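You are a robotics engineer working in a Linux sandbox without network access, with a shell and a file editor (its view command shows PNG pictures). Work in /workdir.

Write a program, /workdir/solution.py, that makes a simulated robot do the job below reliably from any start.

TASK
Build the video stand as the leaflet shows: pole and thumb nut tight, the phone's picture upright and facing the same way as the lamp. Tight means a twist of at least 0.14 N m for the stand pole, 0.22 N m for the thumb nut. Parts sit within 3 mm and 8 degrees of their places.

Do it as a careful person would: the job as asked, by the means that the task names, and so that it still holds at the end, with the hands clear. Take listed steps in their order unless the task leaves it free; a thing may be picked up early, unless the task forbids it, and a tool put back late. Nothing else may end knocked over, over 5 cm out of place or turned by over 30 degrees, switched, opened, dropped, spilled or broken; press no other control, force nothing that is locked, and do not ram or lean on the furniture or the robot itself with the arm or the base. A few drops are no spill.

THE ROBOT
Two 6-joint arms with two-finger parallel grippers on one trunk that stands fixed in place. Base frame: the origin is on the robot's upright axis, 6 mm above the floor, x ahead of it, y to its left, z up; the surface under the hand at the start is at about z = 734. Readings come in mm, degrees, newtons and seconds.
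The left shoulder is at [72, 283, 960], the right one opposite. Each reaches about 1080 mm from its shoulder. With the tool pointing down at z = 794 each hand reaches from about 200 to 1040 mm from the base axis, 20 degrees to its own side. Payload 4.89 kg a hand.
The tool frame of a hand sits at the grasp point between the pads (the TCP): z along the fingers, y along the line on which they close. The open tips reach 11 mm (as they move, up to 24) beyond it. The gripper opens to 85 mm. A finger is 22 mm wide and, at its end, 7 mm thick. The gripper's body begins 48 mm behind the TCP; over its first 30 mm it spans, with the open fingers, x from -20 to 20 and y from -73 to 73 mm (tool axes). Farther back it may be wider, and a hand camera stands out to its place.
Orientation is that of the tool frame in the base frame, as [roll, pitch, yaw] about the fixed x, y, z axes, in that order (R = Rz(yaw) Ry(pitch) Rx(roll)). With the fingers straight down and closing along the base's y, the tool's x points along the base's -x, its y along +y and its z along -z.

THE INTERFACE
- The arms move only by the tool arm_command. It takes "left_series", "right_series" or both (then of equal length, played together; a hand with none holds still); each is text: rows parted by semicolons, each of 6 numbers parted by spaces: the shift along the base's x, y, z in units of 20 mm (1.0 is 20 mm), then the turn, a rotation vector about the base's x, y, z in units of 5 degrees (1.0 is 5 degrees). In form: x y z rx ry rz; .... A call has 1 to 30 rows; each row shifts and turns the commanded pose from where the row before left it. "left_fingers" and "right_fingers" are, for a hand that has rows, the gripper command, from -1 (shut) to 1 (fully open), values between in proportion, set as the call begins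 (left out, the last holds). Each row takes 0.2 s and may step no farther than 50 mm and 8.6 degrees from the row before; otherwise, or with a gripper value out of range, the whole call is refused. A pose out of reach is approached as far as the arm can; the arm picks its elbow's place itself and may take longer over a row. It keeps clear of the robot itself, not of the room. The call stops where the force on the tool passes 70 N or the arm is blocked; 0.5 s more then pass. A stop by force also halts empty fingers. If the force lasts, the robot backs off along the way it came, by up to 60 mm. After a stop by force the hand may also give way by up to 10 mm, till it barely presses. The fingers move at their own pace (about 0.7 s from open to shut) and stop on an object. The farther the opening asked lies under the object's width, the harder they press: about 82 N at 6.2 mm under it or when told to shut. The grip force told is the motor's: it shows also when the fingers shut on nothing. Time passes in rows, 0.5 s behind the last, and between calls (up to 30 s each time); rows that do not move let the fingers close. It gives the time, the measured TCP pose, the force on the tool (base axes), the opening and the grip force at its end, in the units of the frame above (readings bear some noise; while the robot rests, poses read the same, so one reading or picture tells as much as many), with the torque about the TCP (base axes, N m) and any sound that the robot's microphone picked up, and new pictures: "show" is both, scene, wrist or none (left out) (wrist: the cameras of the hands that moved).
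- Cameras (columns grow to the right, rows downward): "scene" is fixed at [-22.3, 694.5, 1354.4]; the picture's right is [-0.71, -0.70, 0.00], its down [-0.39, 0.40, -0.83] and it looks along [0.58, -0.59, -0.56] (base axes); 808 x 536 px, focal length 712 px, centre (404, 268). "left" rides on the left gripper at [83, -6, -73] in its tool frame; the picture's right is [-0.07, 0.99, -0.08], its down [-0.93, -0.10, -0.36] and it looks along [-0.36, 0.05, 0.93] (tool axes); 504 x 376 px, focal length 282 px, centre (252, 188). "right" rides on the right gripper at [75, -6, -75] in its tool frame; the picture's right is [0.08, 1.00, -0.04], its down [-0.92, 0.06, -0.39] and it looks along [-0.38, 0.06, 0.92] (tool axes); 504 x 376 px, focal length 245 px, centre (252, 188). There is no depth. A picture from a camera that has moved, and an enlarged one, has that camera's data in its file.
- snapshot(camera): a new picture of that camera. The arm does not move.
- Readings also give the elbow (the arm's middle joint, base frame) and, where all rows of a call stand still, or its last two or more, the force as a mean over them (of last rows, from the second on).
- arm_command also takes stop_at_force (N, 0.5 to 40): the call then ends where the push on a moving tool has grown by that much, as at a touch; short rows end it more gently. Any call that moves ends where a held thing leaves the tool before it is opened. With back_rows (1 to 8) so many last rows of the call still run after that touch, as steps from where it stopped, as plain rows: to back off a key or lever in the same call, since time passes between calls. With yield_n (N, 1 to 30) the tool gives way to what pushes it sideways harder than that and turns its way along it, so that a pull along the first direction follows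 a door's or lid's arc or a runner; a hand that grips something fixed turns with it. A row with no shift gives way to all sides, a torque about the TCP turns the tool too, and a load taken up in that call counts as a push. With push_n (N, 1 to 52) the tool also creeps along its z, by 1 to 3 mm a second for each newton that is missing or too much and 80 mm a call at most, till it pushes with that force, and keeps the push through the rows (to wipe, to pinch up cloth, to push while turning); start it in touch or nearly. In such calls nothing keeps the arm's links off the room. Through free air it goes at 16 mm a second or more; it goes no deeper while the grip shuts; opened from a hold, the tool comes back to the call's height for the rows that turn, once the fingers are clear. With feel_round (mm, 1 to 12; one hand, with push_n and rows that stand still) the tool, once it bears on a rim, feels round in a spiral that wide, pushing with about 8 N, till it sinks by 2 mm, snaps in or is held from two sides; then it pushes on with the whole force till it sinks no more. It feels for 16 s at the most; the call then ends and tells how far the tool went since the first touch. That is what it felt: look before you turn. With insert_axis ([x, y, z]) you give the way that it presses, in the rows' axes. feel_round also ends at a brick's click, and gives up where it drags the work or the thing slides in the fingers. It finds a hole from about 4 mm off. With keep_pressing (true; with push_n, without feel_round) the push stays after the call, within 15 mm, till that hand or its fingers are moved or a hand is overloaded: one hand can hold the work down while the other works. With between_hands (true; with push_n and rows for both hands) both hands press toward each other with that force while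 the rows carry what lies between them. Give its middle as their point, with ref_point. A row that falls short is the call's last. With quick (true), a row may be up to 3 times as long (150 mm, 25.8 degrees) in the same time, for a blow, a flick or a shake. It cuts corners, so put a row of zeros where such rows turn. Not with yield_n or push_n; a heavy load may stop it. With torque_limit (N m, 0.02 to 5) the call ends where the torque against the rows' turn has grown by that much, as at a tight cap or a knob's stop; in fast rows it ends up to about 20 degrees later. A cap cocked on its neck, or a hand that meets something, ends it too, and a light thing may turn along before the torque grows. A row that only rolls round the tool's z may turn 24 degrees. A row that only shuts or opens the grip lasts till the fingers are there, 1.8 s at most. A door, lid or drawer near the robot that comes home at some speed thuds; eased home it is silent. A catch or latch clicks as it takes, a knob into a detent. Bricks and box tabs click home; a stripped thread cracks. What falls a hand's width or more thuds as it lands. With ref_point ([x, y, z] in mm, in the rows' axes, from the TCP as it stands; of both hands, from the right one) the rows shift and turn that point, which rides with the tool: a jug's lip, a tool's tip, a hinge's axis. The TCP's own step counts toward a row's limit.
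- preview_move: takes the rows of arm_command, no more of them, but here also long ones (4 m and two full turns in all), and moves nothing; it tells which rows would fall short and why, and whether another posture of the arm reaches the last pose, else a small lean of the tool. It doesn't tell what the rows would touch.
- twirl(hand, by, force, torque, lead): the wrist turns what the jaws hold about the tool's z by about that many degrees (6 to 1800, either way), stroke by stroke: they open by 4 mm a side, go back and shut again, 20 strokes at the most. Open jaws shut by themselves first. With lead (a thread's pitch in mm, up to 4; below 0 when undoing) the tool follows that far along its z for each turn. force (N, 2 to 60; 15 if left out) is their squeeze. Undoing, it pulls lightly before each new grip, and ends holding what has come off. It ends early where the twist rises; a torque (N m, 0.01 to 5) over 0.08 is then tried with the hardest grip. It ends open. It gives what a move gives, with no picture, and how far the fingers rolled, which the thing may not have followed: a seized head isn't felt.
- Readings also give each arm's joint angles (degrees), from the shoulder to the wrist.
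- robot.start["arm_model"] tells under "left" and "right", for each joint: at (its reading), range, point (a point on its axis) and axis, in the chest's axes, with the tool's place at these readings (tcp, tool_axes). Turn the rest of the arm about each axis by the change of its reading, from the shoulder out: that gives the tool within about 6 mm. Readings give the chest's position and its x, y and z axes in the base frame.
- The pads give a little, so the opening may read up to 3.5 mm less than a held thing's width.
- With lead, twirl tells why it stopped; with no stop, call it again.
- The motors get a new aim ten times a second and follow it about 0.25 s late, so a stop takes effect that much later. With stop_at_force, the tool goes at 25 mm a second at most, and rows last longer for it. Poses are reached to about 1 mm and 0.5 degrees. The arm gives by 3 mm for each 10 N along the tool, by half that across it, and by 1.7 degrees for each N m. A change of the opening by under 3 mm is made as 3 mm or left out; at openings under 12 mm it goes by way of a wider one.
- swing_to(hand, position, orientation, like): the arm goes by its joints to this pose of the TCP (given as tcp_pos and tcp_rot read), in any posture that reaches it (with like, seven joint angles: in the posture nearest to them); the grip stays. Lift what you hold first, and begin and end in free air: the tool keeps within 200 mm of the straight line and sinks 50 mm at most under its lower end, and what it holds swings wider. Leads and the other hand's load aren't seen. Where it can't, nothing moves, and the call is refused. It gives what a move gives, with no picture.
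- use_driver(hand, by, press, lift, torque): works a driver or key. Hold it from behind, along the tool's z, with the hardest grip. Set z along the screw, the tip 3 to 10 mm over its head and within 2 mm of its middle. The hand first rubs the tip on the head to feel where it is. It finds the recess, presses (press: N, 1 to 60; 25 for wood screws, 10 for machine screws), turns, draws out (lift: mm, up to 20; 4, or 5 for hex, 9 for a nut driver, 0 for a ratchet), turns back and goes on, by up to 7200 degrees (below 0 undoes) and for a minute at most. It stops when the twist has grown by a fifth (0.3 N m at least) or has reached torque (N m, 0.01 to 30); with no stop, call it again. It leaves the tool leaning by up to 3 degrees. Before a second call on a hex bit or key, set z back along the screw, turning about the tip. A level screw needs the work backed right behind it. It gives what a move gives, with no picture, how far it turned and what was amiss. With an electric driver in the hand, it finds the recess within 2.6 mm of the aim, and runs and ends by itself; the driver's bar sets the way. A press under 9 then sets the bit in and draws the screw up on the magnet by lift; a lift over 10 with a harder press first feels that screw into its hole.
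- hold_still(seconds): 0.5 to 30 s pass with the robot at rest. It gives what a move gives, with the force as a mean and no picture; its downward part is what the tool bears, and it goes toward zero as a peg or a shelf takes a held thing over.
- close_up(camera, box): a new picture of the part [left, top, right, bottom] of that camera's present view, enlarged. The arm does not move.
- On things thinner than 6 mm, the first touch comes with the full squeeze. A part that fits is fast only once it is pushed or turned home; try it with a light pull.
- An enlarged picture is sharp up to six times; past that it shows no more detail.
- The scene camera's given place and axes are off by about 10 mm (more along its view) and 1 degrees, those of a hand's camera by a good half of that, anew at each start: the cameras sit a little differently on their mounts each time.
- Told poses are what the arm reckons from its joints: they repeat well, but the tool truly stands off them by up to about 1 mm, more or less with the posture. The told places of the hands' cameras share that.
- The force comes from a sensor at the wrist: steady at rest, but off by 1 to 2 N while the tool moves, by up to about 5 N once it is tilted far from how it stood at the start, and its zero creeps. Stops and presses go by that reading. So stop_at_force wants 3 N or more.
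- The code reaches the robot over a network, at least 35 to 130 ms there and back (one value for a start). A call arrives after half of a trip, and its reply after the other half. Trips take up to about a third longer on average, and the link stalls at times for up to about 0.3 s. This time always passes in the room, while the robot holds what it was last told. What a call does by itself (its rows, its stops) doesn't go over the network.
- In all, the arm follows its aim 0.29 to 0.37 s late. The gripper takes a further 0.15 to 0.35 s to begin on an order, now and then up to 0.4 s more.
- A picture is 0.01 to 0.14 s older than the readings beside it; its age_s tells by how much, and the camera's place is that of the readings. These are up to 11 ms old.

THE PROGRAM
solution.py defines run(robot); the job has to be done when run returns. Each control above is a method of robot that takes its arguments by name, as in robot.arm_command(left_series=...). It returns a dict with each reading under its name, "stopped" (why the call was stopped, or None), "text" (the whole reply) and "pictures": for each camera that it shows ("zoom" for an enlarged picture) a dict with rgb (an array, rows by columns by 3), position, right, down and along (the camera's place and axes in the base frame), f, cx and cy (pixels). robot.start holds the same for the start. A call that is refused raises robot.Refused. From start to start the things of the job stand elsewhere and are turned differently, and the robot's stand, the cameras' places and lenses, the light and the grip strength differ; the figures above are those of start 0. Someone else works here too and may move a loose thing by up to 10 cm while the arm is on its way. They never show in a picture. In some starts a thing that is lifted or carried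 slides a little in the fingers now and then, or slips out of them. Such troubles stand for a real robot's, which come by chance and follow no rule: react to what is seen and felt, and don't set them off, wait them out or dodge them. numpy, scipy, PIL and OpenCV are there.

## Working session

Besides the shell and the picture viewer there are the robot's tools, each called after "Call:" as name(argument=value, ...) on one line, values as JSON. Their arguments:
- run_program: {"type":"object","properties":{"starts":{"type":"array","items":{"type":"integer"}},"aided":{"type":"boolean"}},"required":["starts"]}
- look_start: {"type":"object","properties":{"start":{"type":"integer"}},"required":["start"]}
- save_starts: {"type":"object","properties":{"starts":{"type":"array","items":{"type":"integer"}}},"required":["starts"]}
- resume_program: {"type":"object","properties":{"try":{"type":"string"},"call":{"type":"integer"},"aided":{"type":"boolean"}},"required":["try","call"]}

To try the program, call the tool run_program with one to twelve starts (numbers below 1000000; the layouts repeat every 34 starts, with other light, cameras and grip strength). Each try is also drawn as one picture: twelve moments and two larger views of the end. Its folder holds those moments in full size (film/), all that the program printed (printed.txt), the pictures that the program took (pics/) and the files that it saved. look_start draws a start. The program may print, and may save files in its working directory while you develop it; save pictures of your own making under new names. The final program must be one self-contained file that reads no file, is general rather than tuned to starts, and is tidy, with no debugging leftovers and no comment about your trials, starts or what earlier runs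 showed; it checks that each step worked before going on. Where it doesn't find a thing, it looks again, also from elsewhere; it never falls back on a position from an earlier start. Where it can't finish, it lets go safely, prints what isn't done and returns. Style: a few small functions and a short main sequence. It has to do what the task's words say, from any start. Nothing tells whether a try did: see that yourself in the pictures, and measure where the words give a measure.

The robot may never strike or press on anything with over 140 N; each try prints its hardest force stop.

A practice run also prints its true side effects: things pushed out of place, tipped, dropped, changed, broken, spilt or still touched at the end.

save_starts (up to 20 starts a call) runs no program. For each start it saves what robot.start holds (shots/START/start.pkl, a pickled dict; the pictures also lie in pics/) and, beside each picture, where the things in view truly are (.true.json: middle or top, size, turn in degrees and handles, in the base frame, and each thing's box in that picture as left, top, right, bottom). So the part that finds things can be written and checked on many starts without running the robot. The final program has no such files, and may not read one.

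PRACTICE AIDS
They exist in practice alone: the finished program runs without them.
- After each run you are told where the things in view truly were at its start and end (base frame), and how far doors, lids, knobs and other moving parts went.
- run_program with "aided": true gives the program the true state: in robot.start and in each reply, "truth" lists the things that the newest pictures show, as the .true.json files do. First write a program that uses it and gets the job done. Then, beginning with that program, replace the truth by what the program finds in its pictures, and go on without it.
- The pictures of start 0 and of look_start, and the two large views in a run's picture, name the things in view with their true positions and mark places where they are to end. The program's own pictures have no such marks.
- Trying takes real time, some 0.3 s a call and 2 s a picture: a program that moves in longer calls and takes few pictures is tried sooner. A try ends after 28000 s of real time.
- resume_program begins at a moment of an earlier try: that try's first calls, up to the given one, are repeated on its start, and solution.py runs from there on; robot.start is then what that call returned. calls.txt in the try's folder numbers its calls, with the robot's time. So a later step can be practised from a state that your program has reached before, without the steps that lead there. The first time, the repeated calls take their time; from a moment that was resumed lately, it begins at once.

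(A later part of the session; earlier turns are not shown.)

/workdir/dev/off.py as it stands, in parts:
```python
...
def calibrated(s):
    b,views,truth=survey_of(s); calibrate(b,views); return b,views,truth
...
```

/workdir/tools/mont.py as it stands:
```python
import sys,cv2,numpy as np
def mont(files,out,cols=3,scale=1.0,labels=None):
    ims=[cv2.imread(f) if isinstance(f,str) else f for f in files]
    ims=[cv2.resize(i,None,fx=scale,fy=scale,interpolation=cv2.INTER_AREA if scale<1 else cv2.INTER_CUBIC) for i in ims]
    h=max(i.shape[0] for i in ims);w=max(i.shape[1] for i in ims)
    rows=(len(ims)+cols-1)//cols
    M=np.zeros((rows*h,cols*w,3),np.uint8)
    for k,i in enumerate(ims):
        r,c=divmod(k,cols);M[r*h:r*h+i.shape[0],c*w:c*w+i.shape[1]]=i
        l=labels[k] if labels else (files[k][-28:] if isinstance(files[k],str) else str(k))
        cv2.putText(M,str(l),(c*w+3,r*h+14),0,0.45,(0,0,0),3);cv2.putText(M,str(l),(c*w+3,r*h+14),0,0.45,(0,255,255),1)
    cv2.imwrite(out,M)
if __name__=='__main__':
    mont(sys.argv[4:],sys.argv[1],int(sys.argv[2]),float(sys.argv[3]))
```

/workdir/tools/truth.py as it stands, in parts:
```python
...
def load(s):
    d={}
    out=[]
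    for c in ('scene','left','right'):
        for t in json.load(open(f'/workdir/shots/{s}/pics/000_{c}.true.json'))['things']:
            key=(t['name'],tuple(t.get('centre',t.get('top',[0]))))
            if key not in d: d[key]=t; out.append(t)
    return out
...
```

Call:
resume_program(try="016_start10", call=601, aided=true)

```text
start 10: the program ran to its end; ended at 1358 s after 140 calls; force stops 0; side effects: vr muff is still touched; picture: runs/017_start10/film.png
truly, at the start (base frame, mm): stand foot middle [526.0, -28.0, 765.0], turned -98.0 degrees; cross bar middle [405.0, -23.0, 757.0], turned 91.0 degrees; riser middle [616.0, -136.0, 759.0], turned 33.0 degrees; riser middle [568.0, -306.0, 770.0], turned -56.0 degrees; phone cradle middle [528.0, 171.0, 767.0], turned 176.0 degrees; demo phone middle [531.0, -275.0, 782.0], turned 82.0 degrees; video lamp middle [686.0, 185.0, 768.0], turned -160.0 degrees; amber diffuser middle [349.0, -189.0, 778.0], turned -98.0 degrees; lamp battery middle [573.0, -207.0, 779.0], turned 102.0 degrees; microphone holder middle [299.0, -198.0, 757.0], turned 36.0 degrees; microphone middle [420.0, -385.0, 749.0], turned 12.0 degrees; windscreen middle [368.0, -417.0, 757.0]; stand pole middle [669.0, 98.0, 752.0], turned -41.0 degrees; thumb nut middle [379.0, 220.0, 759.0], turned -54.0 degrees; beige work board middle [472.0, -46.0, 752.0], turned -98.0 degrees; video stand leaflet middle [796.0, -82.0, 873.0], turned -99.0 degrees
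truly, at the end (base frame, mm): stand foot middle [525.0, -29.0, 765.0], turned -106.0 degrees; cross bar middle [505.0, -28.0, 830.0], turned -93.0 degrees; riser middle [530.0, 69.0, 843.0], turned -94.0 degrees; phone cradle middle [480.0, -27.0, 840.0], turned 86.0 degrees; demo phone middle [480.0, -26.0, 872.0], turned -94.0 degrees; video lamp middle [531.0, 73.0, 879.0], turned -4.0 degrees; amber diffuser middle [529.0, 61.0, 893.0], turned 176.0 degrees; lamp battery middle [531.0, 83.0, 894.0], turned 175.0 degrees; microphone holder middle [519.0, -128.0, 868.0], turned -6.0 degrees; microphone middle [519.0, -128.0, 898.0], turned 130.0 degrees; windscreen middle [520.0, -43.0, 1009.0]; stand pole middle [525.0, -29.0, 807.0], turned 60.0 degrees; thumb nut middle [525.0, -29.0, 843.0], turned 118.0 degrees; beige work board middle [472.0, -46.0, 752.0], turned -98.0 degrees; video stand leaflet middle [796.0, -82.0, 873.0], turned -99.0 degrees
y175.0 t1 [866.0, 921.0]; o lamp [531.0, 73.0, 879.0] y-4.0 t0 [851.0, 908.0]; d foot [525.0, -29.0, 765.0] y-106.0 t0 [751.0, 778.0];
[  519|   6|c697]    fit inspect lamp battery 0.60 moved [-0.  -0.6 -0.2] [-0.5 -0.1 -1.1]
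[  519|   6|c697]    REL lamp battery [ 0.9 14.2 16. ] [ -0.5   1.  179.1]
[  520|   6|c698]    TRUE attery [531.0, 83.0, 894.0] y175.0 t0 [866.0, 921.0]; o lamp [531.0, 73.0, 879.0] y-4.0 t0 [851.0, 908.0];
[  520|   6|c698] STATE battery
[  524|   6|c701]    TRUE screen [520.0, -127.0, 922.0] yNone tNone 939.0; ophone [519.0, -128.0, 898.0] y131.0 t0 [867.0, 929.0];
[  541|   6|c704] press d [ 520.7 -128.7  961.4] F [-0.5, -0.6, 0.3] M [0.08, -0.05, 0.01] open 0.0 36.5
[  543|   6|c705]    TRUE screen [520.0, -128.0, 921.0] yNone tNone 937.0; ophone [519.0, -128.0, 898.0] y131.0 t0 [867.0, 929.0];
[  563|   6|c707] press d [ 520.6 -128.6  959.7] F [0.0, -0.6, 1.3] M [0.08, 0.0, 0.0] open 0.0 37.0
[  565|   6|c708]    TRUE screen [519.0, -128.0, 921.0] yNone tNone 936.0; ophone [519.0, -128.0, 898.0] y131.0 t0 [867.0, 928.0];
[  584|   6|c710] press d [ 520.6 -128.6  958.1] F [0.0, -1.0, 2.3] M [0.16, 0.02, 0.02] open 0.0 37.0
[  585|   6|c711]    TRUE screen [519.0, -128.0, 920.0] yNone tNone 935.0; ophone [519.0, -129.0, 898.0] y130.0 t0 [867.0, 928.0];
[  604|   6|c713] press d [ 521.  -128.6  956.3] F [0.1, -1.6, 3.7] M [0.22, 0.01, 0.01] open 0.0 36.4
[  605|   6|c714]    TRUE screen [519.0, -128.0, 920.0] yNone tNone 934.0; ophone [519.0, -129.0, 897.0] y130.0 t0 [867.0, 928.0];
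[  623|   6|c716] press d [ 521.2 -128.3  955.6] F [0.0, -1.0, 4.9] M [0.14, 0.01, 0.0] open 0.0 36.8
[  625|   6|c717]    TRUE screen [519.0, -128.0, 919.0] yNone tNone 934.0; ophone [519.0, -129.0, 897.0] y130.0 t0 [867.0, 928.0];
[  638|   6|c720]    TRUE screen [519.0, -128.0, 922.0] yNone tNone 939.0; ophone [519.0, -128.0, 898.0] y130.0 t0 [867.0, 929.0];
[  638|   6|c720] {'name': 'windscreen', 'centre': [519.0, -128.0, 922.0], 'corners': [[505.0, -137.0, 906.0], [527.0, -142.0, 905.0], [532.0, -119.0, 927.0], [511.0, -115.0, 927.0]], 'top_z': 939.0}
[  638|   6|c720] STATE pressed
[  653|   8|c729]    fit pick_up windscreen 0.56 moved [ 0.  -0.5  1.6] [-0.  -0.   4.4]
[  681|   8|c734] off d [ 522.6 -127.3  966.6] F [-0.2, -0.7, -0.4] M [0.11, -0.03, -0.02] open 26.8 0.2
[  682|   8|c735]    TRUE screen [521.0, -127.0, 946.0] yNone tNone 964.0; ophone [519.0, -128.0, 898.0] y130.0 t0 [867.0, 929.0];
[  705|   8|c738] True
[  728|   8|c740] True
```

```bash
cd /workdir && grep -v "arm_command\|push[36]" runs/017_start10/printed.txt | cut -c1-200 | sed 's/d foot.*//' | head -32; python - <<'EOF'
import cv2,numpy as np,glob
d='runs/017_start10/'
f=sorted(glob.glob(d+'ov*'));print(f)
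m=[x for x in f if 'measure' in x][1]; i=[x for x in f if 'inspect' in x][0]
c=np.hstack([cv2.imread(d+'lamp_top.png'),cv2.imread(d+'wind_under.png')])
cv2.imwrite('view/a.png',cv2.resize(np.vstack([cv2.imread(m),cv2.imread(i),c]),None,fx=.8,fy=.8,interpolation=cv2.INTER_AREA))
EOF
```

```text
[  355|   2|c605]    fit pick_up lamp battery 0.72 moved [0.1 1.8 1.5] [ 0.  -0.  -0.5]
[  364|   2|c610] battery out d [531.4  89.2 958.6] F [-1.5, 0.0, -1.5] M [-0.06, -0.18, 0.06] open 33.6 36.9
[  365|   2|c611]    TRUE attery [531.0, 82.0, 918.0] y176.0 t0 [891.0, 946.0]; o lamp [530.0, 73.0, 880.0] y-4.0 t0 [851.0, 908.0];  riser [530.0, 69.0, 843.0] y-93.0 t0 [824.0, 862.0];
[  376|   2|c617]    fit measure lamp battery 0.47 moved [0.5 0.8 0. ] [ 1.2 -0.2  0.3]
[  385|   2|c622]    TRUE attery [412.0, 75.0, 779.0] y179.0 t0 [751.0, 806.0];
[  398|   3|c632]    err amber diffuser [ 0.7 -0.3  0.5  0.2 -0.6] tilt 6.4 [751.0, 805.0]
[  398|   3|c632] == amber diffuser right 6.817706994699368 width 2.824774171622656 lean 0.42625355335092247
[  402|   3|c635]    fit pick_up amber diffuser 0.73 moved [ 0.4 -3.2  4.2] [0.  0.  0.1]
[  410|   3|c640] held d [ 357.6 -190.2  846.8] F [0.2, -0.6, -0.5] M [0.1, 0.05, -0.01] open 2.9 41.7
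[  428|   4|c647]    fit measure amber diffuser 0.68 moved [ 1.1 -0.  -0.4] [-0.1 -0.5  0.1] video lamp 0.44 moved [ 0.2 -0.1 -0.6] [ 0.  -0.  -0.4]
[  429|   4|c648]    err amber diffuser [ 1.1 -0.   0.8 -0.  -0.3] tilt 0.7 [922.0, 976.0]
[  429|   4|c648]    err video lamp [ 1.1  0.8 -0.8  0.3  0.4] tilt 0.4 [851.0, 908.0]
[  432|   4|c650] above d [-0.  -0.2 50.6] F [-0.4, -0.4, -0.2] M [0.07, -0.07, 0.0] open 2.9 41.8
[  446|   4|c652] touch d [0.6 0.1 2.7] F [-0.1, -1.3, 1.1] M [0.2, -0.04, 0.0] open 2.9 41.7
[  447|   4|c653]    TRUE ffuser [530.0, 61.0, 893.0] y176.0 t1 [866.0, 920.0]; o lamp [531.0, 73.0, 880.0] y-4.0 t1 [851.0, 908.0]; 
[  450|   4|c654] push d [0.6 0.1 2.6] F [-0.6, -1.3, 4.6] M [0.12, -0.08, -0.01] open 2.9 41.6
[  451|   4|c655]    TRUE ffuser [530.0, 61.0, 893.0] y176.0 t1 [866.0, 920.0]; o lamp [531.0, 73.0, 879.0] y-4.0 t1 [851.0, 908.0];
[  458|   4|c660]    fit inspect amber diffuser 0.64 moved [-0.5 -0.5 -0.7] [ 0.3 -0.1 -0.2]
[  458|   4|c660]    REL amber diffuser [-0.2 -8.8 16. ] [0.1 0.1 0.1]
[  459|   4|c661]    TRUE ffuser [529.0, 61.0, 893.0] y176.0 t0 [866.0, 920.0]; o lamp [530.0, 73.0, 879.0] y-4.0 t0 [851.0, 908.0];
[  459|   4|c661] STATE diffuser
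[  467|   4|c668]    err lamp battery [0.4 0.1 0.2 0.5 0.5] tilt 0.5 [751.0, 806.0]
[  468|   5|c668] == lamp battery left 3.838724816924816 width 33.33233522514734 lean 15.413112628251412
[  477|   5|c672]    fit pick_up lamp battery 0.48 moved [0.3 0.  0.1] [-0.   0.   0.1]
[  486|   5|c679] held d [412.   81.8 843.4] F [-0.9, 0.1, -1.1] M [-0.06, -0.12, 0.07] open 34.0 37.0
[  497|   6|c685]    fit measure lamp battery 0.57 moved [0.7 0.  0.4] [ 0.2 -0.5  0.8] video lamp 0.44 moved [-0.  -0.   0.4] [ 0.  -0.   0.1]
[  497|   6|c686]    err lamp battery [ 0.9 -0.3  0.   0.9  0.6] tilt 0.6 [901.0, 956.0]
[  497|   6|c686]    err video lamp [1.1 0.8 0.7 0.3 0.4] tilt 0.4 [851.0, 908.0]
[  503|   6|c690] above d [ 0.6  0.3 27.5] F [-1.0, -0.4, -0.4] M [0.04, -0.12, 0.06] open 34.0 37.0
[  513|   6|c691] touch d [ 0.5 -0.   0.2] F [-1.2, 0.0, 1.3] M [0.01, -0.18, 0.06] open 34.0 36.7
[  514|   6|c692]    TRUE attery [532.0, 83.0, 894.0] y175.0 t1 [866.0, 921.0]; o lamp [531.0, 73.0, 879.0] y-4.0 t0 [851.0, 908.0]; 
[  519|   6|c697]    fit inspect lamp battery 0.60 moved [-0.  -0.6 -0.2] [-0.5 -0.1 -1.1]
['runs/017_start10/ov_0605_pick_up.jpg', 'runs/017_start10/ov_0617_measure.jpg', 'runs/017_start10/ov_0635_pick_up.jpg', 'runs/017_start10/ov_0647_measure.jpg', 'runs/017_start10/ov_0660_inspect.jpg', 'runs/017_start10/ov_0672_pick_up.jpg', 'runs/017_start10/ov_0685_measure.jpg', 'runs/017_start10/ov_0697_inspect.jpg', 'runs/017_start10/ov_0729_pick_up.jpg']
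```

View /workdir/view/a.png

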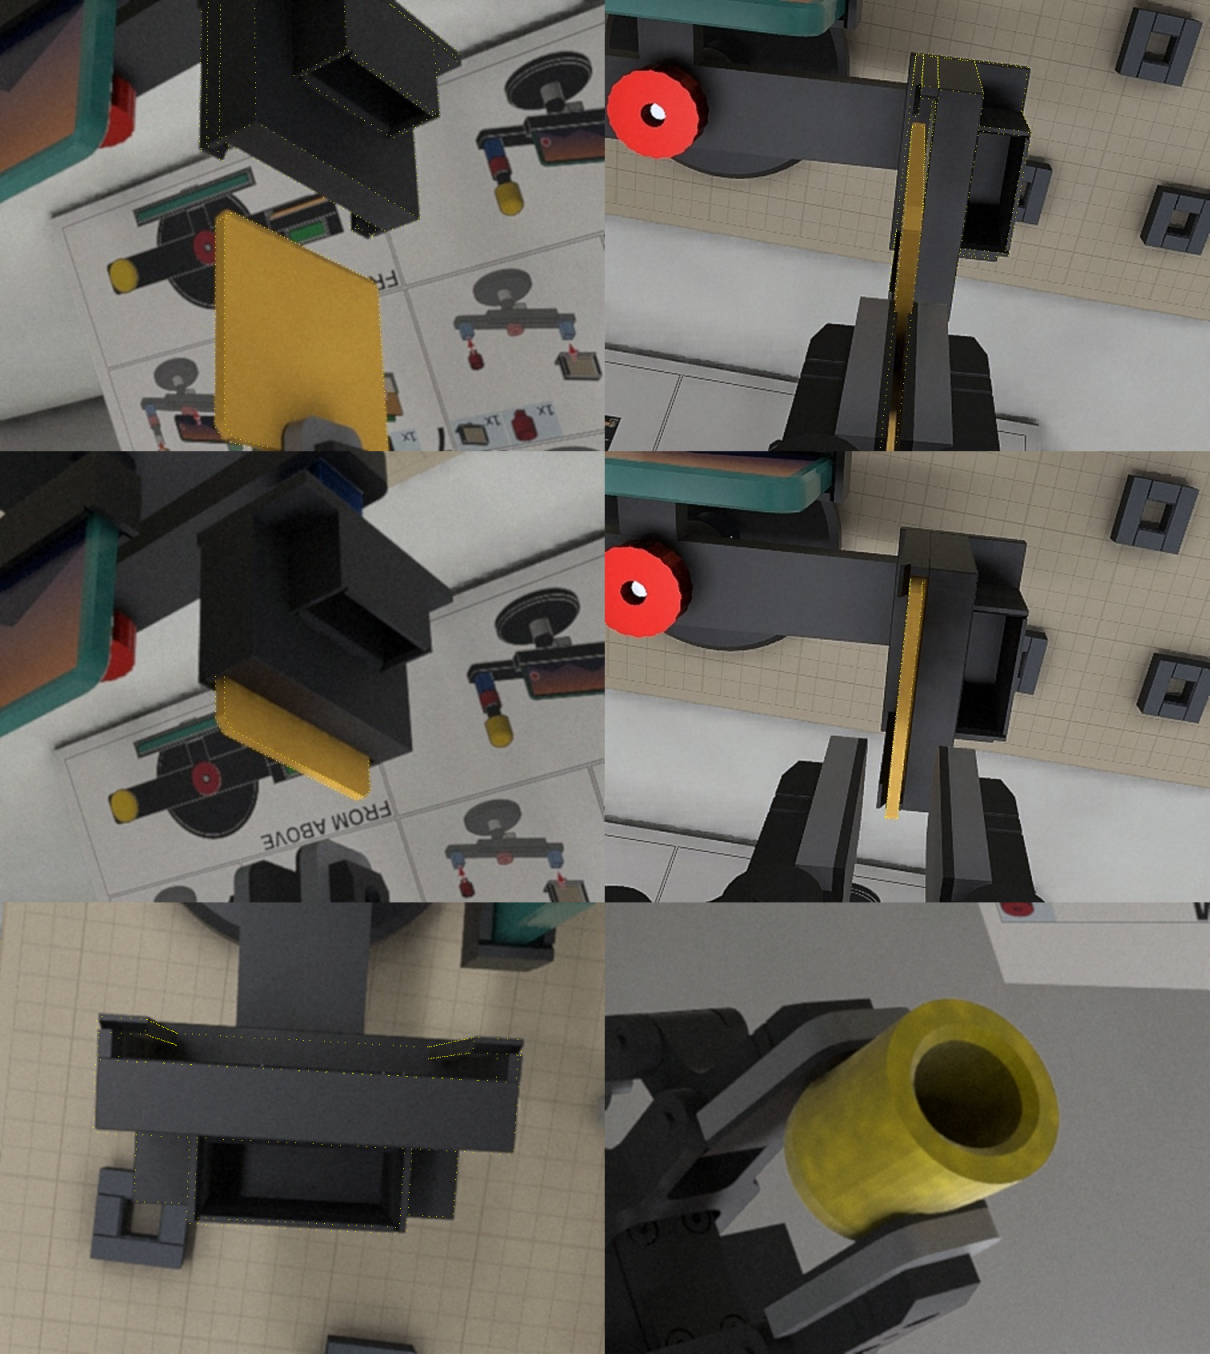

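```bash
cd /workdir
python - <<'EOF'
import pickle,numpy as np
s=pickle.load(open('/workdir/shots/10/start.pkl','rb'))
print(s['arm_model']['left']['range'],s['arm_model']['right']['range']); print([k for k in s])
EOF
grep -n "twirl\|tighten\|turned" runs/014_start10/printed.txt | cut -c1-260 | head -20; cat dev/t5.py; cat dev/off.py | head -40
```

```text
[[-170.0, 170.0], [-95.0, 112.0], [0.0, 0.0], [2.0, 164.0], [-66.0, 273.0], [-170.0, 170.0], [-175.0, 175.0]] [[-170.0, 170.0], [-95.0, 112.0], [0.0, 0.0], [2.0, 164.0], [-66.0, 273.0], [-170.0, 170.0], [-175.0, 175.0]]
['stopped', 'text', 't', 'left_tcp_pos', 'left_tcp_rot', 'left_wrist_force', 'left_moment', 'left_opening', 'left_grip_force', 'left_joint angles', 'left_elbow', 'right_tcp_pos', 'right_tcp_rot', 'right_wrist_force', 'right_moment', 'right_opening', 'right_grip_force', 'right_joint angles', 'right_elbow', 'chest position', 'chest axes', 'pictures', 'arm_model']
30:[  222|   5|c201] turned d [-0.2 -0.7  6.1] F [-1.9, 0.8, 6.6] M [0.27, 0.06, 0.03] open 29.5 36.9
31:[  283|   5|c202]    < twirl ['hand', 'by', 'force', 'torque', 'lead'] fingers rolled: 720.0 | strokes: 5
32:[  283|   5|c202] twirl d [-0.6 -0.9  5.1] F [-0.5, 0.7, -0.3] M [-0.1, -0.07, -0.01] open 43.6 0.0
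34:[  353|   6|c204]    < twirl ['hand', 'by', 'force', 'torque', 'lead'] fingers rolled: 720.0 | strokes: 5
35:[  353|   6|c204] twirl d [-0.   0.3  4.1] F [-0.8, 0.4, -0.7] M [-0.04, -0.12, 0.0] open 42.8 0.1
37:[  410|   6|c206]    < twirl ['hand', 'by', 'force', 'torque', 'lead'] fingers rolled: 411.0 | strokes: 5 | stopped: the twist at the wrist rose to the torque asked for
38:[  410|   6|c206] twirl d [-0.4 -0.4  3.3] F [-0.4, 0.4, -0.3] M [-0.05, -0.03, 0.01] open 42.0 0.0
41:[  414|   6|c209] tighten d [-0.2 -0.6  3.2] F [-4.7, 3.7, 20.1] M [0.07, 0.12, 0.16] open 28.1 46.5
43:[  417|   6|c211] tighten d [-0.2 -0.6  3.2] F [-4.3, 3.4, 20.0] M [0.03, 0.17, 0.2] open 28.1 46.3
45:[  421|   6|c213] tighten d [-0.  -0.7  3. ] F [-4.5, 3.8, 19.8] M [-0.06, 0.14, 0.47] open 28.1 47.3
from off import *
def loaded(s):
    b,views,truth=calibrated(s)
    for t,p in zip([b.leaflet]+b.parts,pickle.load(open(f'/workdir/dev/rec/rec{s}.pkl','rb'))[1]): t.pose=p
    return b,views,truth
if __name__=='__main__':
  for s in [int(a) for a in sys.argv[1:]]:
    b,views,truth=loaded(s); print(s,end=': ')
    for part in b.parts[1:]:
        if part.pose is None: continue
        t0=time.time(); seats=part.seats()
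        if part.kind is BAR: seats=[min(seats,key=lambda s:norm(turn_between(s,b.board.pose)))]
        p=best_plan(b,part,seats,3 if part.kind is NUT else 92)
        print(part.name[-6:],'NONE' if p is None else '%s %.1f %.0f/%.0f'%(p.arm.side[0],p.cost,lean(part.pose@inv(p.hold)),lean(p.target@inv(p.hold))),'%.0fs'%(time.time()-t0),end='; ')
        part.pose=p.target if p else seats[0]
    print(flush=True)
import os; os.environ["OFFLINE"]="1"
import sys,glob; sys.path[:0]=['/workdir/dev','/workdir/tools']
import core
from core import *
from mont import mont
from types import SimpleNamespace as NS
def unpack(b,packed):
    out=[]
    for p in packed:
        arm=b.arms[p['side']=='right']; arm.white=np.ones(3); arm.mount_error=p['mount_error']
        t=p['told']
        v=View(arm,dict(right=t[:3,0],down=t[:3,1],along=t[:3,2],position=t[:3,3],f=p['focal'],cx=p['centre'][0]+.5,cy=p['centre'][1]+.5),cv2.imdecode(p['png'],1),p['grain']*p['focal'],[(hand_shape(o),f) for o,f in p['hands']])
        out.append(v)
    return out
def survey_of(s):
    f=sorted(glob.glob(f'/workdir/runs/*_start{s}/survey.pkl'))[-1]
    d=pickle.load(open(f,'rb')); b=Bench(NS(start=d['start'])); b.board.pose,b.board.size=d['board']
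    return b,unpack(b,d['views']),d['truth']
def calibrated(s):
    b,views,truth=survey_of(s); calibrate(b,views); return b,views,truth
HAVE=sorted({int(f.split('start')[1].split('/')[0]) for f in glob.glob('/workdir/runs/01[1-9]_*/survey.pkl')+glob.glob('/workdir/runs/0[2-9]?_*/survey.pkl')+glob.glob('/workdir/runs/[1-9]??_*/survey.pkl')})
def crops(b,views,p,n=5,r=40,zoom=3):
    out=[]
    for v in sorted([v for v in views if v.shows(p[None],[])[0]],key=lambda v:norm(v.eye-p)/v.focal)[:n]:
        im=overlay(v,b.things(),b.things(),zoom); u=v.project(p)*zoom
        out.append(cv2.getRectSubPix(im,(2*r*zoom,2*r*zoom),(float(u[0]),float(u[1]))))
    return out+[np.zeros((8,8,3),np.uint8)]*(n-len(out))
```

```bash
cd /workdir && cat > dev/t6.py <<'EOF'
import sys; sys.path.insert(0,'dev')
from off import *
out=[]
for s in (0,1,16):
    bench,views,truth=calibrated(s)[:3]
    rec=pickle.load(open(f'dev/rec/{s}.pkl','rb'))
    print(type(rec), (list(rec)[:3] if isinstance(rec,dict) else [type(x) for x in rec]))
    break
EOF
ls dev/rec; python dev/t6.py
```

```text
rec0.pkl
rec1.pkl
rec10.pkl
rec16.pkl
rec2.pkl
rec21.pkl
rec24.pkl
rec3.pkl
rec33.pkl
rec4.pkl
rec8.pkl
rec9.pklTraceback (most recent call last):
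  File "/workdir/dev/t6.py", line 6, in <module>
    rec=pickle.load(open(f'dev/rec/{s}.pkl','rb'))
                    ~~~~^^^^^^^^^^^^^^^^^^^^^^^^^
FileNotFoundError: [Errno 2] No such file or directory: 'dev/rec/0.pkl'
```

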